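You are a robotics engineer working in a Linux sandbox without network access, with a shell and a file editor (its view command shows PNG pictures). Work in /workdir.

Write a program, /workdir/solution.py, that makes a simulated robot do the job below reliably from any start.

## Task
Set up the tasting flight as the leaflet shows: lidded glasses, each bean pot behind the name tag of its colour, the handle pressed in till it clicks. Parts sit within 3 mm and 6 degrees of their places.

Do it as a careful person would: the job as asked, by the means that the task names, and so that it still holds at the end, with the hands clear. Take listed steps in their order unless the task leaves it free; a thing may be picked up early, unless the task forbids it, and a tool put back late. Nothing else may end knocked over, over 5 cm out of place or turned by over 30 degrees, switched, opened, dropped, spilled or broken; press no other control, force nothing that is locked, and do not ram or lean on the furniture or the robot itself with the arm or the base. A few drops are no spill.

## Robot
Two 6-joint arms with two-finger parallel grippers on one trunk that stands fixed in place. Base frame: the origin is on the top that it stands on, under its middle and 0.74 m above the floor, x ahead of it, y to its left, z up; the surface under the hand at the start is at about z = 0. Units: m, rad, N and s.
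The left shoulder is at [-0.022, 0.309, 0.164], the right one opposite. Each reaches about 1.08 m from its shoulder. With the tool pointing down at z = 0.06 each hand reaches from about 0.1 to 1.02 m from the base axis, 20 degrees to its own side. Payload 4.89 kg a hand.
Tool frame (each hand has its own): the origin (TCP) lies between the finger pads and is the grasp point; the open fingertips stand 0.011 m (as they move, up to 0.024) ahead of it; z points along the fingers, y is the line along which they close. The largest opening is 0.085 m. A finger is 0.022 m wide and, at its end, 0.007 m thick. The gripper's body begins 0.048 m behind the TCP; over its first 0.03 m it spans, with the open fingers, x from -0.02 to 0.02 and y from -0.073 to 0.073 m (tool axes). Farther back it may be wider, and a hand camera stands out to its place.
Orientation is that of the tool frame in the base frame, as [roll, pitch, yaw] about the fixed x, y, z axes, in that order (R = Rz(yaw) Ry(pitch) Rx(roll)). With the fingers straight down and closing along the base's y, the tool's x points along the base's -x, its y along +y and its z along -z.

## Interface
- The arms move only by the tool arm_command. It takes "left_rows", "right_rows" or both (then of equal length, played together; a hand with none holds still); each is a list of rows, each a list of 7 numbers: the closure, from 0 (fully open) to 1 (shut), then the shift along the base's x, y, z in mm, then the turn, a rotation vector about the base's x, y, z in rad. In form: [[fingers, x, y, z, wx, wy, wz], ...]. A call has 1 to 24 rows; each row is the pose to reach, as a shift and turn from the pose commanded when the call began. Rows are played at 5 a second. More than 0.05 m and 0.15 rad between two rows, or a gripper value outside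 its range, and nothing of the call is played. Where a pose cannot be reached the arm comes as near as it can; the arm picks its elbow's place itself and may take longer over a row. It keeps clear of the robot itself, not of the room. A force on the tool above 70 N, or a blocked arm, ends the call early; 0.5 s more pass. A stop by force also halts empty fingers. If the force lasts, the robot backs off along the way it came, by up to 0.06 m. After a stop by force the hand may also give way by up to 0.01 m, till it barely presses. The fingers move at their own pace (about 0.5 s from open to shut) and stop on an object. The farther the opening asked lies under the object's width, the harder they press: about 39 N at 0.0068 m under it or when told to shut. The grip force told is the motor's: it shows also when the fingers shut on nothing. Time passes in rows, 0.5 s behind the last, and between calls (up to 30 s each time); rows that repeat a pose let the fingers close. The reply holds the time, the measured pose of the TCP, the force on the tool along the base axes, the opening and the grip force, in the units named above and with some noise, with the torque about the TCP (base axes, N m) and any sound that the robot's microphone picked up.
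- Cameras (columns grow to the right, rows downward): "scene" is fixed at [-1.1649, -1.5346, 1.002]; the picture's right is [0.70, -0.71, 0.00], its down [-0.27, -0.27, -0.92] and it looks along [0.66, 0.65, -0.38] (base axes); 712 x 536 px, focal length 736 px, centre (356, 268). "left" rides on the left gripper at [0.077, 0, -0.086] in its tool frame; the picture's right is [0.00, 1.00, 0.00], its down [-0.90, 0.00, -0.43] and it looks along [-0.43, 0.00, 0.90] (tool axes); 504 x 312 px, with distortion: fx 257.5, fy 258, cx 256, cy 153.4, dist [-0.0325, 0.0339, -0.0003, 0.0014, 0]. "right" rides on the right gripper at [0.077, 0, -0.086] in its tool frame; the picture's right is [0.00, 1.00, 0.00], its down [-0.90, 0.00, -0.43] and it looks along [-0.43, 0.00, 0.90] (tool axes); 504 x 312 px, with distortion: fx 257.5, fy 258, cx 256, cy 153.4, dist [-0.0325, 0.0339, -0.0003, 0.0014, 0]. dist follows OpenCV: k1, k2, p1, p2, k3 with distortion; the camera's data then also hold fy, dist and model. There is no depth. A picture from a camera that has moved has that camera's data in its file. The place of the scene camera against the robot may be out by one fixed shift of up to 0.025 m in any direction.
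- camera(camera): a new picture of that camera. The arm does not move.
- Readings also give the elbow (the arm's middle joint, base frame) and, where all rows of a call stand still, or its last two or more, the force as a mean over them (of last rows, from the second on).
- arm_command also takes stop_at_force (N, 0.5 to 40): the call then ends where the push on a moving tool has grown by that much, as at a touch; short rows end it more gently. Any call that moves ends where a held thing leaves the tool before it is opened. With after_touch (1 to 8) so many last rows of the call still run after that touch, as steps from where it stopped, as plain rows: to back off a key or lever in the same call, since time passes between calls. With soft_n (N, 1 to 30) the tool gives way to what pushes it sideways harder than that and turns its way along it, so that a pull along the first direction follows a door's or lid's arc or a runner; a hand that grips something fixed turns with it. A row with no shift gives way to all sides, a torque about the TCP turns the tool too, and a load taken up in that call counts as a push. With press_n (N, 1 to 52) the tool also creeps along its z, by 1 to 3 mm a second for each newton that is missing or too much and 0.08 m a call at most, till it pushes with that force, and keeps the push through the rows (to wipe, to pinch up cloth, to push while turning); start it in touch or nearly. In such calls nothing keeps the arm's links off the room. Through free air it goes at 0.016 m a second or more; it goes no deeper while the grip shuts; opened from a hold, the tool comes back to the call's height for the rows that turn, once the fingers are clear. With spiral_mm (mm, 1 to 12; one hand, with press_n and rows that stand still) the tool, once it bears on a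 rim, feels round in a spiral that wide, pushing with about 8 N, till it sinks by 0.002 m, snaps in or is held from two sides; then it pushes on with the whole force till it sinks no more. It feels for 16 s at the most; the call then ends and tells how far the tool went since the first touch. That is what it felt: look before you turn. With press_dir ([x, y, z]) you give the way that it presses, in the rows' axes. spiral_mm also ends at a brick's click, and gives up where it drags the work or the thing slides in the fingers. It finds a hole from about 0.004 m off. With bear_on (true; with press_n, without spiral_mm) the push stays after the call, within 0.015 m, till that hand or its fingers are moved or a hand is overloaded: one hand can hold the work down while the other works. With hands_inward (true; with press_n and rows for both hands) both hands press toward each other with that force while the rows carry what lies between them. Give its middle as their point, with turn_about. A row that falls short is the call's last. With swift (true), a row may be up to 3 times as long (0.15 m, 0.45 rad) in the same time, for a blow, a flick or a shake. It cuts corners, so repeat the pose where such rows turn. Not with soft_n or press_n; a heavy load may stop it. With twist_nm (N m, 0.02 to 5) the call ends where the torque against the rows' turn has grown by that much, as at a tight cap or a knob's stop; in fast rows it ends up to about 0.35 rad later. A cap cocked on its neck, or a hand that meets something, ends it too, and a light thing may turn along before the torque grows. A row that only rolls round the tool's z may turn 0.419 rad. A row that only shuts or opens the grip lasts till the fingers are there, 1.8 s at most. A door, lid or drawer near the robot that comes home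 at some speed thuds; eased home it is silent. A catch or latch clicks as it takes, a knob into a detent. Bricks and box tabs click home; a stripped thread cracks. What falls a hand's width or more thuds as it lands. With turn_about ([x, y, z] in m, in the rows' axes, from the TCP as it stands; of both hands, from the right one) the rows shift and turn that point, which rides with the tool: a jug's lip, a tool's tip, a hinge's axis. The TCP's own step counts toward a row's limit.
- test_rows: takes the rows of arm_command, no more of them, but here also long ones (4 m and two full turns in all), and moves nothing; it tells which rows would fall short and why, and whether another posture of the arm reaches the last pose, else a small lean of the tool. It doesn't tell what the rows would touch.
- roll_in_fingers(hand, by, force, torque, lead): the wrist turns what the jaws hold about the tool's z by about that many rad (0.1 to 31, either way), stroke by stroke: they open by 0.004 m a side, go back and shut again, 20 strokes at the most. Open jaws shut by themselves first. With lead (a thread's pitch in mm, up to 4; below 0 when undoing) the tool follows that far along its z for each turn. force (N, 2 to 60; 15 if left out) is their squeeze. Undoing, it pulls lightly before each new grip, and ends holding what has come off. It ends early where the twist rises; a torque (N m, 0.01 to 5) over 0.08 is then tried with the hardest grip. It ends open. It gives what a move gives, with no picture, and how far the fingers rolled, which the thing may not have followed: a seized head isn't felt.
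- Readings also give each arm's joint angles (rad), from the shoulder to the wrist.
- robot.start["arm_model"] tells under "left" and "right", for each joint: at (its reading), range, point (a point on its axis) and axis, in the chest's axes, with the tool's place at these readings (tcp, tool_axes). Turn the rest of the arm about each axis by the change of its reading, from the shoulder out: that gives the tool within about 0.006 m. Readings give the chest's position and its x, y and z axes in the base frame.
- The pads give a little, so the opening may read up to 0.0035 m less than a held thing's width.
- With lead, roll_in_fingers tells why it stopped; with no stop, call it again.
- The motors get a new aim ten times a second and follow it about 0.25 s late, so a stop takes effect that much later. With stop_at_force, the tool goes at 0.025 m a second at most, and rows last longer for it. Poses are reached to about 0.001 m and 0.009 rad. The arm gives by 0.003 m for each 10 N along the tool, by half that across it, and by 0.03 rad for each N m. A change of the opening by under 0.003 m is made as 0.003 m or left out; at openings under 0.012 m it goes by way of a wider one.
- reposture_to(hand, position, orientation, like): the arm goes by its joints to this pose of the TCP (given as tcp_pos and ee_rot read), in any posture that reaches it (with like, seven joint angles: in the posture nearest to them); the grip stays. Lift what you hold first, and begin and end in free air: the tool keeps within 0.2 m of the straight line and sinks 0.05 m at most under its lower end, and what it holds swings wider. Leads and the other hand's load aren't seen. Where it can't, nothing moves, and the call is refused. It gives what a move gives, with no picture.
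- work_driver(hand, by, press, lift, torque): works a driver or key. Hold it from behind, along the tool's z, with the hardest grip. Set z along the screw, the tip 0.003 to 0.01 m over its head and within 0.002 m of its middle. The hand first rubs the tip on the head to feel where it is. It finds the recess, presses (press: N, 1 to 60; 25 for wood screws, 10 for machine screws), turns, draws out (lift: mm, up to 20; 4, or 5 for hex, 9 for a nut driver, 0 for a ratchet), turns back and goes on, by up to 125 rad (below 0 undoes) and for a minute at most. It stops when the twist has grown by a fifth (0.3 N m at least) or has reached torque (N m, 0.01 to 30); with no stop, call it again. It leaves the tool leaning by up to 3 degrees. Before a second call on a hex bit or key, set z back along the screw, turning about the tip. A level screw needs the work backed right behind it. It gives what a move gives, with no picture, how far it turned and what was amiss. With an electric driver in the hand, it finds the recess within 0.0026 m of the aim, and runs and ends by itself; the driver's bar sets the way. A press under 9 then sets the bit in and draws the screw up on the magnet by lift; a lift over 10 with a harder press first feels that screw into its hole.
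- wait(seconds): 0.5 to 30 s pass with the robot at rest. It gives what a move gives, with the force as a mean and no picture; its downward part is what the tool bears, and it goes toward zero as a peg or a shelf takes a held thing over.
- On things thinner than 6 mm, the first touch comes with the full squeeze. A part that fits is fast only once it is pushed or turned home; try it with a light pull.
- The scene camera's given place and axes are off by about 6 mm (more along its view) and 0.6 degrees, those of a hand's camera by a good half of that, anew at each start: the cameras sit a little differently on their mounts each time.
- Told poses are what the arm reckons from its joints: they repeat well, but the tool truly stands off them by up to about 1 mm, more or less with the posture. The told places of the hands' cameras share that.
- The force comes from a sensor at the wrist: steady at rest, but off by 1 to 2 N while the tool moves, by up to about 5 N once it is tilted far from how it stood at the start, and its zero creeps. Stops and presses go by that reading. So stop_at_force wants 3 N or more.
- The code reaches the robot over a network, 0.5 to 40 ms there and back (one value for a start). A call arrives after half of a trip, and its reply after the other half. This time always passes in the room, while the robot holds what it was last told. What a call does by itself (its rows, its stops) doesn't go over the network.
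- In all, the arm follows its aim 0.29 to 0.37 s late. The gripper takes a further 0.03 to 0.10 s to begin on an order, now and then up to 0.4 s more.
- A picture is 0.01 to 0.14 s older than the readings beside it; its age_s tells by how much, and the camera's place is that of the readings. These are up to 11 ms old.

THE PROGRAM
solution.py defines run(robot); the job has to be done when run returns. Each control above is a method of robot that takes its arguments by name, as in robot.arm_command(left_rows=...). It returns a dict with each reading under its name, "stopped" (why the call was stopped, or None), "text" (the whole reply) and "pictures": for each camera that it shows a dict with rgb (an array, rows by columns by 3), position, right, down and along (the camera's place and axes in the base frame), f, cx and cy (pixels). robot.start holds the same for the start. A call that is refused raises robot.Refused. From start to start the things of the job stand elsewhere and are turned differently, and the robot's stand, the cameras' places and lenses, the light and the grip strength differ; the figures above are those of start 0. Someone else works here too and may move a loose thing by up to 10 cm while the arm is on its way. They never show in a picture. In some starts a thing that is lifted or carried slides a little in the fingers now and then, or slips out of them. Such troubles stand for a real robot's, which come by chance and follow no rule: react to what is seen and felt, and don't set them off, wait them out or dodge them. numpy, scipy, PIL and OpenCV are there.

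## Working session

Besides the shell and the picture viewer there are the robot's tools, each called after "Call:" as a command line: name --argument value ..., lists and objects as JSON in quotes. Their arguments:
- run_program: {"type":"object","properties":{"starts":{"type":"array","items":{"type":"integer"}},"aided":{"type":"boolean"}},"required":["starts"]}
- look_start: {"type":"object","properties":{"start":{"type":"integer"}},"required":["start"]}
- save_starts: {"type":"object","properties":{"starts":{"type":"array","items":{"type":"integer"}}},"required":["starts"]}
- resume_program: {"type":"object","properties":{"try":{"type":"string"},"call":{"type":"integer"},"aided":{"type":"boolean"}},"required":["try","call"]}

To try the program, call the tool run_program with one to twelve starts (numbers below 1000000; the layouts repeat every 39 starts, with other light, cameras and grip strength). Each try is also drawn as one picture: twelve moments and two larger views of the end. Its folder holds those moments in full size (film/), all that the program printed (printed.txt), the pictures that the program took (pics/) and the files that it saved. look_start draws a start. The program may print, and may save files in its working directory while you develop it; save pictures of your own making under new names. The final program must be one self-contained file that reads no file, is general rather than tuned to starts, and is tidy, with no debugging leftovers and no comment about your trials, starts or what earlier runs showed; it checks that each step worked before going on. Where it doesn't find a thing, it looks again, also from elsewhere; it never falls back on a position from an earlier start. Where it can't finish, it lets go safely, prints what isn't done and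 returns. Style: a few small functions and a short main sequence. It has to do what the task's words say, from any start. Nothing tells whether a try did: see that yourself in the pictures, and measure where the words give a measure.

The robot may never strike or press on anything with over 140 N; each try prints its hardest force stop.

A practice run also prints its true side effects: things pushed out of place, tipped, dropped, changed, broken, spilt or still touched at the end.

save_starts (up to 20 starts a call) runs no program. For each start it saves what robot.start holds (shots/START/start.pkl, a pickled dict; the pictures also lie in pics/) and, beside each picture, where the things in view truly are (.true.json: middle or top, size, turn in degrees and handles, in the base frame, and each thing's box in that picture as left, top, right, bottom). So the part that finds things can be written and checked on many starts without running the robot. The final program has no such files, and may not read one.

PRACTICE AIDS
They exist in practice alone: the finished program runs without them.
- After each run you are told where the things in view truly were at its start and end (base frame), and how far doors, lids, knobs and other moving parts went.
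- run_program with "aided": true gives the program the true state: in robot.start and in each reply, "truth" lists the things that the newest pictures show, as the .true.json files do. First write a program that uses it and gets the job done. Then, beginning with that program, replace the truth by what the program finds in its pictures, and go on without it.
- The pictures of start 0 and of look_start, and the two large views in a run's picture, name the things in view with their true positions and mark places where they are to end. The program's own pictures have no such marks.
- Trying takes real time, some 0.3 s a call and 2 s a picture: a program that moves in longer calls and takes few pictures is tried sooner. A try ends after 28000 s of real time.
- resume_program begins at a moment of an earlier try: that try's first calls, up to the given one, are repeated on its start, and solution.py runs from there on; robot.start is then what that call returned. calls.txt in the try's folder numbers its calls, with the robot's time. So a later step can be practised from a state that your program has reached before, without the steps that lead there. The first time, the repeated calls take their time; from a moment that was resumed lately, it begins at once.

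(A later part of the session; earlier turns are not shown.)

```bash
cd /workdir && md5sum solution.py && wc -l solution.py && ls runs | tail -15 && for d in runs/034_*; do echo "$d pics=$(ls $d/pics/*.png | wc -l) calls=$(wc -l < $d/calls.txt)"; cat $d/printed.txt; done
```

```text
f61d70f76945471c28f4d7b0fb9bc9f0  solution.py
1254 solution.py
033_start3927
033_start3930
033_start3932
033_start3933
033_start3934
034_start10007
034_start120345
034_start23456
034_start256001
034_start314159
034_start402777
034_start48211
034_start555555
034_start678901
034_start77123
runs/034_start10007 pics=125 calls=562
The tasting flight is set up.
runs/034_start120345 pics=132 calls=607
The tasting flight is set up.
runs/034_start23456 pics=128 calls=603
The tasting flight is set up.
runs/034_start256001 pics=134 calls=609
The tasting flight is set up.
runs/034_start314159 pics=125 calls=589
The tasting flight is set up.
runs/034_start402777 pics=125 calls=575
The tasting flight is set up.
runs/034_start48211 pics=125 calls=560
The tasting flight is set up.
runs/034_start555555 pics=125 calls=616
The tasting flight is set up.
runs/034_start678901 pics=128 calls=584
The tasting flight is set up.
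runs/034_start77123 pics=130 calls=590
The tasting flight is set up.
```

```bash
cd /workdir && sed -n 1,420p solution.py
```

```text
"""Sets up the tasting flight: glasses, lids, bean pots, name tags and handle, in the leaflet's order."""
import itertools
from contextlib import suppress
from dataclasses import dataclass
from functools import cached_property

import cv2
import numpy as np
from numpy import pi
from numpy.linalg import inv, norm
from scipy.spatial import ConvexHull
from scipy.spatial.transform import Rotation

# ---------------------------------------------------------------- geometry


def frame(position=(0, 0, 0), turn=(0, 0, 0)):
    """A 4x4 transform from a position and a rotation vector."""
    pose = np.eye(4)
    pose[:3, :3], pose[:3, 3] = Rotation.from_rotvec(turn).as_matrix(), position
    return pose


def flat(x, y, z=0.0, yaw=0.0):
    return frame((x, y, z), (0, 0, yaw))


def apply(pose, points):
    return np.asarray(points) @ pose[:3, :3].T + pose[:3, 3]


def raised(pose, height):
    return flat(0, 0, height) @ pose


def turn_between(first, second):
    """The rotation vector, in the base's axes, that turns the first pose into the second."""
    return Rotation.from_matrix(second[:3, :3] @ first[:3, :3].T).as_rotvec()


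def yaw_of(pose):
    return np.arctan2(pose[1, 0], pose[0, 0])


def upright(pose):
    return pose[2, 2] > 0.9


def offset(first, second):
    """The level distance between two poses."""
    return norm((first - second)[:2, 3])


def wrap(angle):
    return (angle + pi) % (2 * pi) - pi


def cylinder(diameter, low, high, x=0.0, y=0.0):
    angles = np.linspace(0, 2 * pi, 48, endpoint=False)
    return np.array([(x + diameter / 2 * np.cos(a), y + diameter / 2 * np.sin(a), z)
                     for z in {low, high} for a in angles])


def box(length, width, low, high, x=0.0, y=0.0):
    return np.array(list(itertools.product((x - length / 2, x + length / 2),
                                           (y - width / 2, y + width / 2), {low, high})))


def rod(diameter, left, right, z):
    return cylinder(diameter, left, right)[:, ::-1] + (0, 0, z)


# ---------------------------------------------------------------- the kit (m; origins at the foot's middle)

COLOURS = ("red", "orange", "purple", "green")  # the leaflet's order, left to right from the board's front
COLUMNS = (-0.105, -0.035, 0.035, 0.105)
BOARD_TOP = 0.022
LEG, BAR = 0.163, 0.151  # how far the handle's legs are from its middle, and its bar above its feet

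# How a surface differs from the table's wood: RGB weights, and how strictly the hue has to agree.
TINTS = {"dark": ((-0.6, -0.6, -0.6), 0), "clear": ((-0.71, 0, 0.71), 0), "white": ((-0.63, -0.13, 0.76), 1),
         "brass": ((0.6, 0.17, -0.77), 0), "red": ((0.81, -0.5, -0.31), 1.5), "orange": ((0.7, 0.02, -0.72), 1.5),
         "purple": ((-0.32, -0.49, 0.81), 2), "green": ((-0.59, 0.78, -0.19), 0.5)}


@dataclass(eq=False)
class Kind:
    name: str
    size: tuple  # length, width and height
    pieces: list  # convex point sets whose outlines show in a picture
    contrast: tuple  # least and most tint that it shows
    seen_at: float  # the height at which it is looked for from above
    headings: tuple = (0,)  # the yaws that it is looked for in, in degrees; one for a round thing
    hollows: tuple = ()  # pieces that lack the tint
    rest: float = 0  # the height of its foot where it waits
    holder: float = 0  # the height of the holder that it waits in
    grip: tuple = None  # its width between the fingers, their opening before, and the height of their tips
    seat: tuple = None  # y on the board, height of the foot when seated, and how deep it goes in

    @property
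    def round(self):
        return len(self.headings) == 1

    @property
    def middle(self):
        return flat(0, 0, self.size[2] / 2)

    @property
    def lying(self):
        """Its pose on its back, with its middle over the origin."""
        return frame((0, -self.size[2] / 2, self.size[1] / 2), (-pi / 2, 0, 0))

    @cached_property
    def solid(self):
        """The corners of a convex body that holds the thing."""
        length, width, height = self.size
        if self.name == "leaflet":
            return self.pieces[0]
        return cylinder(length, 0, height)[::3] if self.round else box(length, width, 0, height)

    @cached_property
    def faces(self):
        return np.unique(ConvexHull(self.solid).equations.round(5), axis=0)


RECESSES = ([cylinder(0.0488, BOARD_TOP, BOARD_TOP, x, 0.036) for x in COLUMNS]
            + [cylinder(0.0327, BOARD_TOP, BOARD_TOP, x, -0.018) for x in COLUMNS]
            + [box(0.0448, 0.0048, BOARD_TOP, BOARD_TOP, x, -0.054) for x in COLUMNS]
            + [cylinder(0.0084, BOARD_TOP, BOARD_TOP, x, 0.036) for x in (-LEG, LEG)])
BOARD = Kind("board", (0.36, 0.14, BOARD_TOP), RECESSES, (0.2, 2), BOARD_TOP, range(0, 360, 4))
LEAFLET = Kind("leaflet", (0.42, 0.193, 0.265), [np.vstack([box(0.42, 0.193, 0, 0), box(0.42, 0, 0.265, 0.265, 0, 0.038)])],
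               (0.12, 2), 0, range(-140, -40, 3))
SLAB = Kind("board", BOARD.size, [BOARD.solid], BOARD.contrast, 0, seat=(0, 0, 0))  # the board's outer edges
RACK = Kind("rack", (0.134, 0.102, 0.014), [], (), 0, range(-180, 0))
GLASS = Kind("glass", (0.048, 0.048, 0.06), [cylinder(0.0485, 0.001, 0.06)], (0.04, 0.25), 0.005,
             grip=(0.048, 0.072, 0.022), seat=(0.036, 0.012, 0.01))
LID = Kind("lid", (0.051, 0.051, 0.027), [cylinder(0.051, 0.007, 0.011)], (0.15, 2), 0.01,
           grip=(0.016, 0.04, 0.0135), seat=(0.036, 0.065, 0.007))
POT = Kind("pot", (0.032, 0.032, 0.032), [cylinder(0.032, 0, 0.032)], (0.06, 2), 0.032,
           hollows=[cylinder(0.0275, 0.0315, 0.0315)], grip=(0.032, 0.052, 0.015), seat=(-0.018, 0.013, 0.009))
TAG = Kind("tag", (0.044, 0.004, 0.04), [box(0.044, 0.004, 0, 0.04)], (0.08, 2), 0.033, range(-180, 0, 10),
           rest=0.003, holder=0.014, grip=(0.004, 0.016, 0.021), seat=(-0.054, 0.01, 0.012))
HANDLE = Kind("handle", (0.335, 0.022, 0.162),
              [rod(0.0213, -0.0493, 0.0493, BAR), rod(0.008, -0.14, -0.05, BAR), rod(0.008, 0.05, 0.14, BAR),
               cylinder(0.008, 0.002, 0.13, -LEG), cylinder(0.008, 0.002, 0.13, LEG), cylinder(0.008, 0.002, 0.035, LEG)],
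              (0.14, 2), 0.155, range(-180, 0, 3), rest=0.004, holder=0.02, grip=(0.022, 0.05, 0.135), seat=(0.036, 0.007, 0.015))

# How a glass and a tag show from above once they have tipped over, and the layers of such a glass's tint.
TIPPED = {GLASS: Kind("glass", GLASS.size, GLASS.pieces, (0.12, 0.45), 0.024),
          TAG: Kind("tag", TAG.size, [cylinder(0.046, 0, 0.004)], TAG.contrast, 0.004)}
LAYERS = ((cylinder(0.048, 0, 0.06), 0.14), (cylinder(0.043, 0.01, 0.06), 0.15), (cylinder(0.043, 0.06, 0.06), -0.11))


@dataclass(eq=False)
class Part:
    kind: Kind
    tint: str
    column: float = 0  # x of its seat on the board
    pose: np.ndarray = None  # where it was last known to be
    lost: bool = True
    seated: bool = False

    def __str__(self):
        return f"{self.tint} {self.kind.name}" if self.tint in COLOURS else self.kind.name

    def seat(self, board_pose):
        return board_pose @ flat(self.column, *self.kind.seat[:2])

    def distance(self, points):
        """About how far points are from the thing; below zero inside it."""
        faces = self.kind.faces @ inv(self.pose)
        return (points @ faces[:, :3].T + faces[:, 3]).max(-1)

    def outlines(self, pose):
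        """The pieces at a pose, less what is sunk in a holder or the board, each with the sign of its tint."""
        if not upright(pose):
            return [(apply(pose, piece), 1) for piece in self.kind.pieces]
        level = BOARD_TOP if pose[2, 3] > 0.006 else self.kind.holder * (pose[2, 3] > 0.001)
        return [(np.maximum(apply(pose, piece), (-np.inf, -np.inf, level)), sign)
                for pieces, sign in ((self.kind.pieces, 1), (self.kind.hollows, -1)) for piece in pieces]


# ---------------------------------------------------------------- the robot's body
# A stance is [x, y, z, yaw, tilt] of the TCP: fingers down, tilted about the line along which they close.

SIDES = {"left": 1, "right": -1}
WRIST, OFFSET, SHOULDER_Z, UPPER_ARM, FOREARM = 0.2421, 0.134, 0.164, 0.425, 0.392


def tool_axes(stances):
    """The tool's x, y and z axes for each stance."""
    yaw, tilt = np.asarray(stances, float)[..., 3:4], np.asarray(stances, float)[..., 4:5]
    ahead = np.concatenate([np.cos(yaw), np.sin(yaw), 0 * yaw], -1)
    up = np.array([0, 0, 1.0])
    return np.cos(tilt) * ahead + np.sin(tilt) * up, np.cross(ahead, up), np.sin(tilt) * ahead - np.cos(tilt) * up


def tool_frame(stance):
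    pose = frame(stance[:3])
    pose[:3, :3] = np.column_stack(tool_axes(stance))
    return pose


def stance_of(pose):
    return np.array([*pose[:3, 3], np.arctan2(pose[0, 1], -pose[1, 1]), np.arctan2(pose[2, 0], -pose[2, 2])])


def base_of(side):
    return np.array([0.06, 0.42 * side, SHOULDER_Z])


def to_polar(side, stances):
    """Stances as the wrist's radius, the arm's heading, height, the hand's twist and tilt."""
    stances = np.asarray(stances, float)
    x, y, _ = (stances[..., :3] - WRIST * tool_axes(stances)[2] - base_of(side)).T
    radius = np.maximum(np.hypot(x, y), OFFSET)
    heading = np.arctan2(y, x) + side * np.arcsin(OFFSET / radius)
    return np.stack([radius, heading, stances[..., 2], wrap(stances[..., 3] - pi - heading), stances[..., 4]], -1)


def from_polar(side, polar):
    radius, heading, z, twist, tilt = np.asarray(polar, float).T
    bearing, yaw = heading - side * np.arcsin(OFFSET / radius), heading + twist + pi
    x = base_of(side)[0] + radius * np.cos(bearing) + WRIST * np.sin(tilt) * np.cos(yaw)
    y = base_of(side)[1] + radius * np.sin(bearing) + WRIST * np.sin(tilt) * np.sin(yaw)
    return np.stack([x, y, z, yaw, tilt], -1)


def fingertip(width):
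    """How far the fingertips stand ahead of the TCP at an opening."""
    return np.sqrt(0.057 ** 2 - (width / 2 - 0.006) ** 2) - 0.0325


def hand_balls(width):
    """Balls [x, y, z, radius] that fill the hand, in the tool frame; the last two are the camera."""
    half, tip = width / 2, fingertip(width)
    finger = [(x, half + 0.004, tip - back, 0.0055) for x in (-0.006, 0.006) for back in (0.0045, 0.013, 0.022)]
    finger += [(0, half + 0.007, tip - 0.032, 0.012), (0, half + 0.016, tip - 0.052, 0.019),
               (0, half / 2 + 0.036, -0.066, 0.021)]
    return np.array(finger + [(x, -y, z, r) for x, y, z, r in finger]
                    + [(0, 0, -back, 0.045) for back in (0.1, 0.14, 0.19, 0.24, 0.28)]
                    + [(0.052, 0, -0.11, 0.015), (0.082, 0, -0.098, 0.023)])


def arm_balls(side, stances):
    """Balls along the upper arm, and along the forearm and wrist, for each stance."""
    stances = np.atleast_2d(stances)
    heading, along = to_polar(side, stances)[:, 1:2], tool_axes(stances)[2]
    ahead = np.hstack([np.cos(heading), np.sin(heading), 0 * heading])
    inward = side * np.cross(ahead, [0, 0, 1])
    link = side * np.cross(inward, along)
    wrist = stances[:, :3] - WRIST * along
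    knee = wrist - 0.1 * link / np.linalg.norm(link, axis=1, keepdims=True)
    shoulder = base_of(side) + OFFSET * inward
    out, up = np.sum((knee - shoulder) * ahead, 1, keepdims=True), knee[:, 2:] - SHOULDER_Z
    span = np.hypot(out, up)
    lift = np.arctan2(up, out) + np.arccos(np.clip((UPPER_ARM ** 2 + span ** 2 - FOREARM ** 2) / (2 * UPPER_ARM * span), -1, 1))
    elbow = shoulder + UPPER_ARM * (np.cos(lift) * ahead + np.sin(lift) * [0, 0, 1])

    def chain(start, end, count, radius):
        centres = np.linspace(start, end, count, axis=1)
        return np.concatenate([centres, np.full((len(stances), count, 1), radius)], 2)

    upper = np.hstack([chain(shoulder, shoulder + 0.02 * inward, 2, 0.065), chain(shoulder, elbow, 9, 0.06)])
    fore = np.hstack([chain(elbow - 0.127 * inward, knee - 0.127 * inward, 7, 0.055),
                      chain(knee - 0.127 * inward, knee, 3, 0.05)])
    return upper, fore, span[:, 0]


def placed_balls(balls, stances):
    """Balls of the tool frame, carried to each stance."""
    stances = np.atleast_2d(stances)
    centres = stances[:, None, :3] + balls[:, :3] @ np.stack(tool_axes(stances), 1)
    return np.concatenate([centres, np.broadcast_to(balls[:, 3:], centres.shape[:2] + (1,))], 2)


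BASES = np.array([(0.06, 0.42 * side, z, 0.087) for side in (1, -1) for z in (0.02, 0.07, 0.12, 0.17)])
MAST = np.array([(0, 0, 0.02, 0.052), (0, 0, 0.07, 0.036)]
                + [(x, y, 0.117, 0.014) for x in np.arange(-0.1, 0.07, 0.02) for y in (-0.012, 0.012)]
                + [(-0.2 * t, 0, 0.125 + 0.7 * t, 0.021) for t in np.linspace(0, 1, 24)])
TRUNK = np.vstack([BASES, MAST])


# ---------------------------------------------------------------- seeing

CELL = 0.0025
GRID = np.stack(np.meshgrid(np.arange(-0.15, 0.9, CELL), np.arange(-0.75, 0.75, CELL)), -1)
SWELL = 0.3
FAR, NEAR = (9, 6, 4, 3, 2), (6, 4, 3, 2)  # how many pixels off an edge is looked for, round by round


class View:
    """One picture of a hand camera, and what the robot's balls and the known things cover in it."""

    def __init__(self, eye, picture, balls, things):
        self.eye, self.load, self.told = eye, eye.load, np.eye(4)
        self.told[:3] = np.column_stack([picture[key] for key in ("right", "down", "along", "position")])
        self.focal = np.array([picture["f"], picture.get("fy", picture["f"])])
        self.centre = np.array([picture["cx"], picture["cy"]])
        self.dist = picture.get("dist", np.zeros(5))
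        self.rgb = cv2.GaussianBlur(picture["rgb"].astype(np.float32), (0, 0), 0.7)
        height, width = self.rgb.shape[:2]
        rays = (np.dstack(np.meshgrid(np.arange(1, width, 3), np.arange(1, height, 3))) - self.centre) / self.focal
        rays = np.pad(rays, ((0, 0), (0, 0), (0, 1)), constant_values=1)
        centres = apply(self.inverse(), balls[:, :3])
        depth = rays / norm(rays, axis=2, keepdims=True) @ centres.T
        covered = (depth > 0) & (np.sum(centres ** 2, 1) - depth ** 2 < (balls[:, 3] + 0.004) ** 2)
        self.free = cv2.resize(np.float32(~covered.any(2)), (width, height))
        self.things = [(piece[:, 2].max(), thing, cv2.convexHull(np.int32(self.pixels(apply(self.inverse(), piece)))))
                       for thing in things for piece, _ in thing.outlines(thing.pose)]

    def inverse(self):
        return inv(self.told @ self.eye.mount)

    def pixels(self, points):
        """Where points given in the camera's frame fall in the picture."""
        depth = np.maximum(points[..., 2], 1e-3)
        x, y = points[..., 0] / depth, points[..., 1] / depth
        k1, k2, p1, p2, k3 = self.dist
        square = np.minimum(x * x + y * y, 2)
        gain = 1 + square * (k1 + square * (k2 + square * k3)) + 2 * (p1 * y + p2 * x).clip(-0.1, 0.1)
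        return (np.stack([x * gain + p2 * square, y * gain + p1 * square], -1) * self.focal + self.centre).clip(-2000, 2500)

    def layer(self, tint):
        """How strongly each pixel shows a tint; the table's wood gives zero."""
        weights, strictness = TINTS[tint]
        change = self.rgb / self.eye.wood - 1
        return np.float32(change @ weights - strictness * np.abs(change @ np.cross(weights, [0.577] * 3)))

    def cover(self, part):
        """For each pixel, the height under which other things may hide a part."""
        cover = np.zeros_like(self.free)
        for top, thing, hull in sorted(self.things, key=lambda entry: entry[0]):
            if thing is not part:
                cv2.polylines(cv2.fillConvexPoly(cover, hull, top), [hull], True, top, 5)
        between_pads = part is self.load and part.kind is not LID
        return np.where((self.free > 0.99) | between_pads, cover, np.float32(9))


def sample(image, pixels, outside=0):
    return cv2.remap(image, np.float32(pixels), None, cv2.INTER_LINEAR, borderValue=outside)


def outline(view, pieces, cover, to_camera):
    """Points of the pieces that lie on their visible outlines, the outward normals in the picture, and the visible share."""
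    points, normals = [], []
    for piece, sign in pieces:
        corners = view.pixels(apply(to_camera, piece))
        ring = cv2.convexHull(np.float32(corners), returnPoints=False)[:, 0]
        ring = np.append(ring, ring[0])
        sides = np.diff(corners[ring], axis=0)
        run = np.append(0, np.cumsum(norm(sides, axis=1) + 1e-9))
        marks = np.arange(0, run[-1], 2.5)
        points.append(np.column_stack([np.interp(marks, run, column) for column in piece[ring].T]))
        normals.append((sides / np.diff(run)[:, None])[np.searchsorted(run, marks, "right") - 1, ::-1] * (sign, -sign))
    points, normals = np.vstack(points)[:30000], np.vstack(normals)[:30000]
    shown = sample(cover, view.pixels(apply(to_camera, points))[None], 9)[0] < points[:, 2] + 0.003
    return points[shown], normals[shown], shown.mean()


def find_edges(layer, start, normals, reach, part):
    """For each outline pixel, the nearby place where the part's tint falls off outward, and how well that shows."""
    least, most = part.kind.contrast if part.lost else (part.kind.contrast[0], np.inf)
    steps = np.arange(-reach - 1.5, reach + 1.6, 0.5)
    profile = sample(layer, start[:, None] + steps[:, None] * normals[:, None])
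    fall, steps = profile[:, :-4] - profile[:, 4:], steps[2:-2]
    best = 1 + np.argmax((np.minimum(fall, 3 * least + 0.1 * fall) * (1 - 0.5 * (steps / reach) ** 2))[:, 1:-1], 1)
    before, peak, after = (fall[np.arange(len(best)), best + k] for k in (-1, 0, 1))
    shift = steps[best] + 0.25 * ((before - after) / np.minimum(before - 2 * peak + after, -1e-6)).clip(-2, 2)
    level = np.median(profile[:, :len(steps) // 2 + 2].max(1))
    return start + shift[:, None] * normals, (peak / least * 2).clip(0, 1) * (least / 2 < level < most)


def adjust(views, members, to_camera, priors, reaches):
    """Fits to_camera(values, view), which moves the members (part, outlines) as one, to their edges.

    Gives the values and the share of the outlines that the pictures bear out. One more value is fitted along
    with them: by how many pixels blur and shade make the edges look drawn in.
    """
    values, stiffness = np.zeros(len(priors) + 1), np.diag(np.append(priors, SWELL) ** -2.0)
    cases = [(view, part, pieces, view.cover(part), view.layer(part.tint)) for view in views for part, pieces in members]
    for reach in reaches:
        found, weights, enough = [], [], 0
        for view, part, pieces, cover, layer in cases:
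            points, normals, share = outline(view, pieces, cover, to_camera(values[:-1], view))
            shown = max(share / 0.6, len(points) / (150 if part.lost else 70))
            if shown > 0.15:
                start = view.pixels(apply(to_camera(values[:-1], view), points)) - values[-1] * normals
                aims, weight = find_edges(layer, start, normals, reach, part)
                found, weights, enough = found + [(view, points, normals, aims)], np.append(weights, weight), enough + shown
        if not found:
            return values[:-1], 0.0

        def misses(values):
            return np.concatenate([np.sum((view.pixels(apply(to_camera(values[:-1], view), points)) - aims) * normals, 1)
                                   for view, points, normals, aims in found]) - values[-1]

        miss, step = misses(values), np.zeros(len(values))
        slopes = np.column_stack([(misses(values + 1e-6 * unit) - miss) / 1e-6 for unit in np.eye(len(values))])
        for scale in (reach, reach / 2, reach / 4, reach / 4):
            pull = slopes.T * weights ** 2 / (1 + ((miss + slopes @ step) / scale) ** 2) ** 2
            step = -np.linalg.solve(pull @ slopes + stiffness, pull @ miss + stiffness @ values)
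        values = values + step
    return values[:-1], np.mean(weights * np.exp(-(miss + slopes @ step) ** 2 / 2)) * min(1, enough)


def locate(views, part, guess, reaches=FAR, riders=(), pivot=None, priors=None, pieces=slice(None)):
    """Moves a part, with any riders on their seats, till its pieces fit the views. Gives its pose and a score.

    The priors tell how far it may shift along and turn about each of the pivot's axes; unless given, it stays on its level.
    """
    priors = np.array(priors or (0.02, 0.02, 0, 0, 0, 0 if part.kind.round and upright(guess) else 0.5))
    pivot = flat(*apply(guess, part.kind.solid).mean(0)) if pivot is None else pivot
    inverses, back, units = {view: view.inverse() for view in views}, inv(pivot), np.eye(6)[priors > 0]

    def motion(values):
        return pivot @ frame(*np.split(values @ units, 2)) @ back

    members = [(part, part.outlines(guess)[pieces])] + [(rider, rider.outlines(rider.seat(guess))) for rider in riders]
    values, score = adjust(views, members, lambda values, view: inverses[view] @ motion(values), priors[priors > 0], reaches)
```

```bash
cd /workdir && ls runs/034_start314159 runs/034_start314159/film; ls runs/034_start314159/pics | tail -12; tail -8 runs/034_start314159/calls.txt | cut -c1-250; ls
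```

```text
runs/034_start314159:
calls.txt
film
film.png
pics
printed.txt
solution.py

runs/034_start314159/film:
00_0s.png
01_30s.png
02_58s.png
03_114s.png
04_151s.png
05_187s.png
06_236s.png
07_302s.png
08_377s.png
09_523s.png
10_653s.png
11_796s.png
603_right.json
603_right.png
606_right.json
606_right.png
612_right.json
612_right.png
626_right.json
626_right.png
629_right.json
629_right.png
632_right.json
632_right.png
582 781.8 s camera
583 781.8 s test_rows
584 786.1 s arm_command
585 786.1 s camera
586 787.2 s test_rows
587 792.3 s arm_command
588 792.3 s test_rows
589 796.2 s arm_command
A.pkl
build.sh
calls.py
devlib.py
ds.py
dv.py
ed.py
exp
fake.py
geo.py
hd
inhand.pkl
lay.py
leaf.pkl
mkplans.py
mkresume.py
mont.py
old
pics
plans.npy
reach.py
runs
shots
solution.py
src
start0
t1.py
t10.py
t11.py
t12.py
t13.py
t14.py
t15.py
t16.py
t17.py
t18.py
t19.py
t2.py
t20.py
t21.py
t22.py
t23.py
t24.py
t25.py
t26.py
t27.py
t28.py
t29.py
t3.py
t30.py
t31.py
t32.py
t33.py
t34.py
t35.py
t36.py
t37.py
t38.py
t39.py
t4.py
t40.py
t41.py
t42.py
t43.py
t44.py
t45.py
t46.py
t47.py
t48.py
t49.py
t5.py
t50.py
t51.py
t52.py
t6.py
t60.py
t61.py
t62.py
t63.py
t64.py
t65.py
t66.py
t67.py
t68.py
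t69.py
t7.py
t70.py
t71.py
t72.py
t73.py
t74.py
t75.py
t76.py
t77.py
t78.py
t79.py
t8.py
t80.py
t81.py
t82.py
t9.py
tab.py
tw.sh
v
```

```bash
cd /workdir && sed -n 420,850p solution.py
```

```text
    values, score = adjust(views, members, lambda values, view: inverses[view] @ motion(values), priors[priors > 0], reaches)
    return motion(values) @ guess, score


def best_of(fits):
    return max(fits, key=lambda fit: fit[1], default=(None, 0.0))


def painted(pieces, cell, half):
    """The sum of the pieces' weights over a square of cells about the origin, seen from above."""
    blank = np.zeros((2 * half + 1,) * 2, np.float32)
    return sum(cv2.fillConvexPoly(blank.copy(), cv2.convexHull(np.int32(16 * (piece[:, :2] / cell + half))), weight, shift=4)
               for piece, weight in pieces)


def guesses(views, part):
    """The likeliest poses of a part, from matching its footprint with the views seen from above."""
    kind = part.kind
    plane = np.dstack([GRID, np.full(GRID.shape[:2], kind.seen_at)])
    total, seen = 0, 1e-3
    for view in views:
        pixels = view.pixels(apply(view.inverse(), plane))
        weight = sample(view.free, pixels) / norm(plane - view.told[:3, 3], axis=2) ** 4
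        total, seen = total + weight * sample(view.layer(part.tint), pixels), seen + weight
    least, most = kind.contrast
    above = np.float32(total / seen)
    above = above.clip(-least, min(8 * least, 0.6 * most)) * (cv2.dilate(cv2.blur(above, (9, 9)), np.ones((9, 9))) < 1.2 * most)
    half = int(kind.size[0] * 0.6 / CELL) + 8
    yaws, answers = np.radians(kind.headings), []
    for yaw in yaws:
        footprint = painted(part.outlines(flat(0, 0, 0, yaw)), CELL, half)
        kernel = cv2.GaussianBlur(footprint, (0, 0), 1) - cv2.GaussianBlur(footprint, (0, 0), 4)
        answers.append(cv2.filter2D(above, -1, kernel) / np.sum(kernel * footprint))
    best, turn = np.max(answers, 0), np.argmax(answers, 0)
    peaks = np.argwhere((best == cv2.dilate(best, np.ones((min(half // 2 + 3, 21),) * 2))) & (best > least / 3))
    return [flat(*GRID[i, j], kind.rest, yaws[turn[i, j]]) for i, j in sorted(peaks, key=lambda at: -best[tuple(at)])]


def match_glass(views, glass, spot):
    """Fits a glass on its side near a spot to the tint in the views; its thick foot is pale. Gives its pose and a score."""
    middle, steps = raised(spot, GLASS.lying[2, 3]), np.arange(-50, 51) / 1000
    patch = apply(middle, np.dstack([*np.meshgrid(steps, steps), np.zeros((101, 101))]))
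    postures = [flat(0, 0, 0, yaw) @ GLASS.lying for yaw in np.radians(range(0, 360, 5))]
    likeness, seen = np.zeros((len(postures), 41, 41)), 0
    for view in views:
        pixels, eye = view.pixels(apply(view.inverse(), patch)), apply(inv(middle), view.told[:3, 3])
        free = np.float32(sample(view.cover(glass), pixels, 9) == 0)
        tint, share = sample(view.layer(glass.tint), pixels).clip(0, 0.33), free[20:-20, 20:-20].mean() ** 2
        for index, posture in enumerate(postures if share > 0.2 else ()):
            rays = [(apply(raised(posture, -GLASS.lying[2, 3]), piece) - eye, weight) for piece, weight in LAYERS]
            model = cv2.blur(painted([(eye - ray * eye[2] / ray[:, 2:], weight) for ray, weight in rays], 0.001, 70), (5, 5))
            likeness[index] += share * np.nan_to_num(cv2.matchTemplate(model, tint, cv2.TM_CCOEFF_NORMED, mask=free)).clip(0, 1)
        seen += share * (share > 0.2)
    index, row, column = np.unravel_index(likeness.argmax(), likeness.shape)
    return spot @ flat(steps[70 - column], steps[70 - row]) @ postures[index], (likeness.max() / max(seen, 0.6)) ** 4


def match_tag(views, tag, spot):
    """Fits a tag that lies or leans near a spot; it is printed at its top and plain at its foot. Gives its pose and a score."""
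    bands = np.array([[(x, -0.002, z + rise) for x in np.linspace(-0.016, 0.016, 30) for rise in (-0.003, 0, 0.003)]
                      for z in (0.008, 0.032)])

    def fit(guess, lean):
        pose, score = locate(views, tag, guess, (14, *FAR), priors=(0.02, 0.02, 0.03 * lean, lean, lean, 0.5))
        return pose, score * (pose[2, 1] < -0.45)

    def printed(pose):
        pixels = {view: view.pixels(apply(view.inverse() @ pose, bands)) for view in views}
        return sum(np.subtract(*sample(view.layer(tag.tint), pixels[view]).mean(1)) / norm((view.told - pose)[:3, 3]) ** 4
                   for view in views if sample(view.cover(tag), pixels[view], 9).max() == 0)

    pose, _ = best_of(fit(spot @ flat(0, 0, 0, yaw) @ TAG.lying, lean) for yaw in np.arange(8) * pi / 8 for lean in (0, 0.4))
    pose = max((pose @ TAG.middle @ frame(turn=(0, turn, 0)) @ inv(TAG.middle) for turn in np.arange(4) * pi / 2), key=printed)
    level = fit(flat(*(pose @ TAG.middle)[:2, 3], spot[2, 3], yaw_of(pose)) @ TAG.lying, 0)
    leaning = fit(pose, 0.4)
    return level if level[1] > leaning[1] - 0.08 else leaning


def match_leaflet(views, leaflet, spot):
    """Fits the leaflet near a spot; the pictures above its margin tell it from the pale floor. Gives its pose and a score."""
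    pose, score = locate(views, leaflet, spot, (20, 14, *FAR))
    bands = [[(x, (z - LEAFLET.size[1]) / 2, z) for x in np.linspace(-0.2, 0.2, 60)] for z in (0.015, 0.05)]
    printed = False
    for view in views:
        pixels = view.pixels(apply(view.inverse() @ pose, bands))
        margin, pictures = sample(view.layer(leaflet.tint), pixels)
        printed |= (margin > np.maximum(2 * pictures, LEAFLET.contrast[0])) & (sample(view.free, pixels).min(0) > 0.99)
    return pose, 3 * score * printed.mean()


def match_tipped(views, part, spot):
    return (match_glass if part.kind is GLASS else match_tag)(views, part, spot)


def calibrate(views, board):
    """Finds how one camera sits on its hand, and with it the board, from views with the hand turned."""
    eye, back = views[0].eye, inv(board.pose)
    inverses = {view: view.inverse() for view in views}

    def to_camera(values, view):
        return frame(values[3:6], values[6:]) @ inverses[view] @ board.pose @ flat(*values[:2], 0, values[2]) @ back

    priors = [0.02, 0.02, 0.1] + [0.005] * 3 + [0.01] * 3
    values, score = adjust(views, [(board, board.outlines(board.pose))], to_camera, priors, (12, *FAR, 2))
    eye.mount = eye.mount @ inv(frame(values[3:6], values[6:]))
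    board.pose = board.pose @ flat(*values[:2], 0, values[2])
    return score


# ---------------------------------------------------------------- moving

FULL_OPENING, NARROW = 0.085, 0.02
SELF_GAP, PASSING_GAP, WORKING_GAP = 0.014, 0.025, 0.002
DOWN = [0, 0, -1]
HOME = 0.0008  # a load that comes to bear higher than this above its seat has caught on something


class Trouble(Exception):
    """A step did not go as planned."""


class Cell:
    """The robot, its latest readings and what is known of the things on the table."""

    def __init__(self, robot):
        self.robot, self.readings, self.clicked = robot, robot.start, False
        self.hands = [Hand(self, name) for name in SIDES]
        self.board, self.leaflet, self.rack = Part(BOARD, "dark"), Part(LEAFLET, "white"), Part(RACK, "dark")
        self.kit = ([Part(GLASS, "clear", x) for x in COLUMNS] + [Part(LID, "white", x) for x in COLUMNS]
                    + [Part(kind, colour, x) for kind in (POT, TAG) for colour, x in zip(COLOURS, COLUMNS)]
                    + [Part(HANDLE, "brass")])

    @property
    def known(self):
        return [part for part in (self.board, self.leaflet, self.rack, *self.kit) if not part.lost]

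    @property
    def seated(self):
        return [part for part in self.kit if part.seated]

    @property
    def ready(self):
        """The hands that are free to move, the one that is over the table first."""
        free = [hand for hand in self.hands if not (hand.parked and any(hand.barred_by(part, part.pose) for part in self.seated))]
        return sorted(free, key=lambda hand: hand.parked)

    @property
    def holder(self):
        return next((hand for hand in self.hands if hand.load), None)


class Hand:
    def __init__(self, cell, name):
        self.cell, self.name, self.side = cell, name, SIDES[name]
        self.mount, self.wood = np.eye(4), None  # the camera's true place against its told one; the table's colour
        self.opening = FULL_OPENING  # as asked
        self.load, self.grip, self.source = None, None, None  # the held part, its pose in the tool frame and before
        self.failed = []  # stances that it could not get to or see from

    @property
    def other(self):
        return self.cell.hands[self.side > 0]

    @property
    def width(self):
        return min(self.cell.readings[f"{self.name}_grip_width"], FULL_OPENING)

    @property
    def pose(self):
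        turn = Rotation.from_euler("xyz", self.cell.readings[f"{self.name}_ee_rot"]).as_rotvec()
        return frame(self.cell.readings[f"{self.name}_tcp_pos"], turn)

    @property
    def force(self):
        return np.array(self.cell.readings[f"{self.name}_ft_force"])

    @property
    def stance(self):
        return stance_of(self.pose)

    @property
    def parked(self):
        return self.side * to_polar(self.side, self.stance)[1] > PARKING[1] - 0.1

    def barred_by(self, part, pose):
        """Whether a part at this pose stands in the sweep of the arm's shoulder."""
        ridge = [(x * (part.kind is HANDLE), 0, part.kind.size[2]) for x in np.linspace(-LEG, LEG, 15)]
        x, y, z = (apply(pose, ridge) - base_of(self.side)).T
        return np.hypot(np.maximum(np.hypot(x, y) - 0.145, 0), z).min() < 0.09

    def hold(self, pose):
        """Notes where the load is seen to be."""
        self.load.pose, self.grip = pose, inv(self.pose) @ pose

    def rows(self, poses):
        start = self.pose
        rows = [[1 - self.opening / FULL_OPENING, *1000 * (pose - start)[:3, 3], *turn_between(start, pose)] for pose in poses]
        return {f"{self.name}_rows": np.array(rows).tolist()}

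    def reaches(self, poses):
        return "fall short" not in self.cell.robot.test_rows(**self.rows(poses))["text"]

    def play(self, poses, **options):
        """Goes through the poses, minding the load. Gives the reason if the robot stops early."""
        cell, load, width = self.cell, self.load, self.width
        try:
            cell.readings = cell.robot.arm_command(**self.rows(poses), **options)
        except cell.robot.Refused as refusal:
            raise Trouble(f"a move of the {self.name} hand was refused: {refusal}")
        cell.clicked |= any(sound in str(cell.readings.get("heard")) for sound in ("snap", "click"))
        if load:
            load.pose = self.pose @ self.grip
            if self.width < min(0.5 * width, 0.004) or "left the tool" in str(cell.readings["stopped"]):
                self.load, load.lost = None, True
                raise Trouble(f"the {load} slipped out of the fingers")
        return cell.readings["stopped"]

    def follow(self, poses, **options):
        """Goes through the poses and insists on reaching the last one."""
        for first in range(0, len(poses), 22):
            stretch = poses[first:first + 22] + poses[-1:] * (first + 22 >= len(poses))
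            hitch = self.play(stretch, **options) if self.reaches(stretch) else "the way is out of reach"
            if hitch or norm((self.pose - stretch[-1])[:3, 3]) > 0.005:
                self.failed.append(stance_of(poses[-1]))
                raise Trouble(f"the {self.name} hand did not arrive: {hitch or 'it is held up'}")

    def line(self, goal, step=0.03):
        start = self.pose
        shift, turn = (goal - start)[:3, 3], turn_between(start, goal)
        count = int(max(norm(shift), 0.3 * norm(turn)) / step) + 1
        return [frame(start[:3, 3] + share * shift, share * turn) @ frame(-start[:3, 3]) @ start
                for share in np.arange(1, count + 1) / count]

    def rise(self, height, **options):
        """Goes straight up, or a little aslant where the robot's body is in the way."""
        drifts = itertools.product((0, 0.2 * height, -0.2 * height), repeat=2)
        ways = [self.line(flat(x, y, height) @ self.pose, 0.02) for x, y in drifts]
        return self.play(next(filter(self.reaches, ways), ways[0]), **options)

    def feel_down(self, goal):
        """Goes over a pose and straight down till something bears the tool. Gives how far above the pose that is."""
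        top = (self.pose - goal)[2, 3]
        poses = [raised(goal, height) for height in (top, top, *np.arange(top, -0.012, -0.002))]
        if not any(self.play(poses[first:first + 24], stop_at_force=5) for first in range(0, len(poses), 24)):
            raise Trouble(f"the {self.name} hand met nothing on its way down")
        return (self.pose - goal)[2, 3]

    def sink(self, goal, force):
        """Goes over a pose while pushing down, till the tool sinks no more. Gives how far above the pose that is."""
        height, before = (self.pose - goal)[2, 3], np.inf
        while HOME < height < before - 0.001:
            self.play(self.line(raised(goal, height), 0.0012) + [raised(goal, height)] * 2, press_n=force, press_dir=DOWN)
            height, before = (self.pose - goal)[2, 3], height
        return height

    def set_fingers(self, opening):
        self.opening = opening
        self.play([self.pose] * 4)

    def balls(self, stances=None):
        """The balls of the hand with its load, of the upper arm and of the forearm."""
        stances = self.stance if stances is None else stances
        return (placed_balls(hand_balls(self.width), stances), *arm_balls(self.side, stances)[:2])

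    def look(self):
        picture = self.cell.robot.camera(camera=self.name)["pictures"][self.name]
        fingers, *arm = (group[0] for group in self.balls())
        balls = np.vstack([TRUNK, fingers[:-7], *arm, *(group[0] for group in self.other.balls())])
        return View(self, picture, balls, [part for part in self.cell.known if part.kind.grip])


PARKING = np.array([0.58, 2.1, 0.33, 0, 0])  # the left arm's, as to_polar gives it


def parking(side):
    return from_polar(side, PARKING * (1, side, 1, 1, 1))


def ball_gap(first, second):
    """The least gap between two sets of balls, for each stance."""
    offsets = first[..., :, None, :3] - second[..., None, :, :3]
    return (norm(offsets, axis=-1) - first[..., :, None, 3] - second[..., None, :, 3]).min((-1, -2))


def gaps(hand, stances, width, part=None, carried=False, other_at=None):
    """For each stance: the margin to the robot's own limits, and the gap to the table and each thing but the part."""
    own = hand_balls(width)
    if carried:
        own = np.vstack([own, np.pad(apply(hand.grip, part.kind.solid), ((0, 0), (0, 1)))])
    tool, (upper, fore, span) = placed_balls(own, stances), arm_balls(hand.side, stances)
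    other = np.vstack([group[0] for group in hand.other.balls(other_at)])
    polar = to_polar(hand.side, stances)
    margin = np.min([ball_gap(tool, np.vstack([TRUNK, other])) - SELF_GAP, ball_gap(tool, upper) - SELF_GAP,
                     ball_gap(np.hstack([upper[:, 3:], fore]), np.vstack([MAST, other])) - SELF_GAP,
                     span - 0.162, 0.79 - span, polar[:, 0] - 0.18, 0.1 * (2.95 - np.abs(polar[:, 3]))], 0)
    balls = np.hstack([tool, fore])
    room = [balls[..., 2]] + [thing.distance(balls[..., :3]) for thing in hand.cell.known if thing is not part]
    return margin, (np.array(room) - balls[..., 3]).min(2).T


def sweep(side, corners, pace):
    """Stances from corner to corner, the arm swinging about its base; pace is a share of the longest step."""
    stances = []
    for first, second in zip(corners, corners[1:]):
        fine = from_polar(side, np.linspace(first, second, 60))
        steps = np.diff(fine, axis=0)
        effort = np.append(0, np.cumsum(np.maximum(norm(steps[:, :3], axis=1) / 0.045, norm(steps[:, 3:], axis=1) / 0.13)))
        marks = np.linspace(0, effort[-1], int(effort[-1] / pace) + 2)
        stances += list(np.column_stack([np.interp(marks, effort, column) for column in fine.T])) * int(effort[-1] > 0.01)
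    return np.array(stances or [from_polar(side, corners[-1])])


def travel(hand, goal, radii=(None, 0.3, 0.42), lowest=0.0):
    """Takes the hand to a stance: up, across at the lowest height that is clear, and down."""
    start, end = to_polar(hand.side, hand.stance), to_polar(hand.side, goal)
    for height, radius in itertools.product(np.arange(max(min(start[2], end[2]), lowest), 0.5, 0.02), radii):
        corners = np.array([start, start, end, end])
        corners[:, 2], corners[1:3, 0] = np.maximum(corners[:, 2], height), radius or corners[1:3, 0]
        stances = sweep(hand.side, corners, 0.5)
        margin, room = gaps(hand, stances, max(hand.width, hand.opening or 0), hand.load, hand.load is not None)
        if margin.min() > min(margin[0], margin[-1].clip(0), 0.003) - 0.003 and room.min() > PASSING_GAP:
            first, *rest = map(tool_frame, sweep(hand.side, [*corners, end], 1))
            return hand.follow(hand.line(first) + rest)
    raise Trouble(f"no clear way for the {hand.name} hand")


def park(hand):
    """Draws the arm in and swings it back, out of the other's way."""
    if not hand.parked:
        travel(hand, parking(hand.side), (0.3, 0.27, 0.33), 0.3)


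# ---------------------------------------------------------------- finding the things

SURE, LIKELY = 0.55, 0.35  # the scores that it takes to find a thing, and to believe that it is still there
LOOKOUTS = ((0.31, 0.43, 0.3, pi, 0.4), (0.46, 0.33, 0.32, pi, 0), (0.45, 0.08, 0.32, pi, 0.3), (0.28, 0.12, 0.3, pi, 0.5))


def take_over(hand):
    """Clears the table's air for this hand and swings it in on a short arm."""
    park(hand.other)
    if hand.parked:
        travel(hand, from_polar(hand.side, (0.3, 0, 0.32, 0, 0)), (0.3, 0.27, 0.33))


def tour(hand):
    """Views of the hand's half of the table."""
    take_over(hand)
    hand.opening, views = 0 if hand.load else NARROW, []
    for stance in LOOKOUTS:
        with suppress(Trouble):
            travel(hand, np.array(stance) * (1, hand.side, 1, hand.side, 1))
            views.append(hand.look())
    return views


def circle(hand, pose):
    """Views of a place from above it, with the hand turned between them."""
    take_over(hand)
    hand.opening, views = 0 if hand.load else NARROW, []
    spot = to_polar(hand.side, [*pose[:2, 3], 0.22, pi, 0])
    spot[0] = np.clip(spot[0], 0.33, 0.62)
    for spot[3] in (-2, 0, 2) if to_polar(hand.side, hand.stance)[3] < 0 else (2, 0, -2):
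        for spot[2] in (0.22, 0.28, 0.34):
            with suppress(Trouble):
                travel(hand, from_polar(hand.side, spot))
                views.append(hand.look())
                break
    return views


def ground(cell, pose):
    """The spot under a pose, on the table, the board or the rack."""
    spot = np.append(pose[:2, 3], 0.01)
    under = [thing.kind.size[2] for thing in cell.known if thing in (cell.board, cell.rack) and thing.distance(spot) < 0]
    return flat(*spot[:2], max(under, default=0), yaw_of(pose))


def search(cell, views, part):
    """Looks for a part where nothing else is known to be. Tells whether it was found.

    One that has gone astray may also be out of its holder, on the board, in its seat or tipped over.
    """
    astray, match = part.pose is not None, match_leaflet if part.kind is LEAFLET else locate
    others = [thing for thing in cell.known if thing is not cell.rack and not (astray and thing is cell.board)]

    def free(pose):
        return all(thing.distance(np.append((pose @ part.kind.middle)[:2, 3], 0.01)) > 0.012 for thing in others)

    fits = [locate(views, part, part.seat(cell.board.pose))] if astray else []
    if astray and part.kind in TIPPED:
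        spots = filter(free, guesses(views, Part(TIPPED[part.kind], part.tint)))
        near = [spot for spot in spots if offset(spot, part.pose) < 0.25]
        fits += [fit for fit in (match_tipped(views, part, ground(cell, spot)) for spot in near[:8]) if free(fit[0])]
    for rank, spot in zip(range(100), filter(free, guesses(views, part))):
        if rank < 12 or best_of(fits)[1] < SURE:
            fit = best_of(match(views, part, guess) for guess in ([spot, ground(cell, spot)] if astray else [spot]))
            fits += [fit] if free(fit[0]) else []
    pose, score = best_of(fits)
    if score > SURE:
        part.pose, part.lost = pose, False
    return not part.lost


def see_board(cell, views):
    """Fits the board by its recesses and the parts in them, once full by its edges too. Tells whether it was found."""
    board = cell.board
    pose, score = best_of(locate(views, board, board.pose, reaches, cell.seated) for reaches in (NEAR, (14, *FAR)))
    if score < SURE and len(views) > 1:
        pose, score = best_of(locate(views, board, guess, (14, *FAR), cell.seated) for guess in guesses(views, board)[:8])
    board.lost = score < SURE
    if not board.lost:
        full = all(part.seated for part in cell.kit if part.kind is not HANDLE)
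        board.pose = locate(views, board, pose, NEAR, [*cell.seated, Part(SLAB, board.tint)])[0] if full else pose
        for part in cell.seated:
            part.pose = part.seat(board.pose)
    return not board.lost


def find(cell, part):
    """Looks for a lost thing with either hand: about its last place, over the whole table, then patch by patch."""
    hands = cell.ready
    nearby = (circle(hand, part.pose) for hand in hands if part.pose is not None)
    patches = (circle(hand, flat(x, y * hand.side)) for hand in hands for x, y, *_ in LOOKOUTS)
    for views in filter(None, itertools.chain(nearby, map(tour, hands[::-1]), patches)):
        found = see_board(cell, views) if part is cell.board else search(cell, views, part)
        if found and not upright(part.pose):
            spot = ground(cell, part.pose @ part.kind.middle)
            part.pose, score = match_tipped(views + circle(views[0].eye, spot), part, spot)
            part.lost = score < SURE
        if not part.lost:
```

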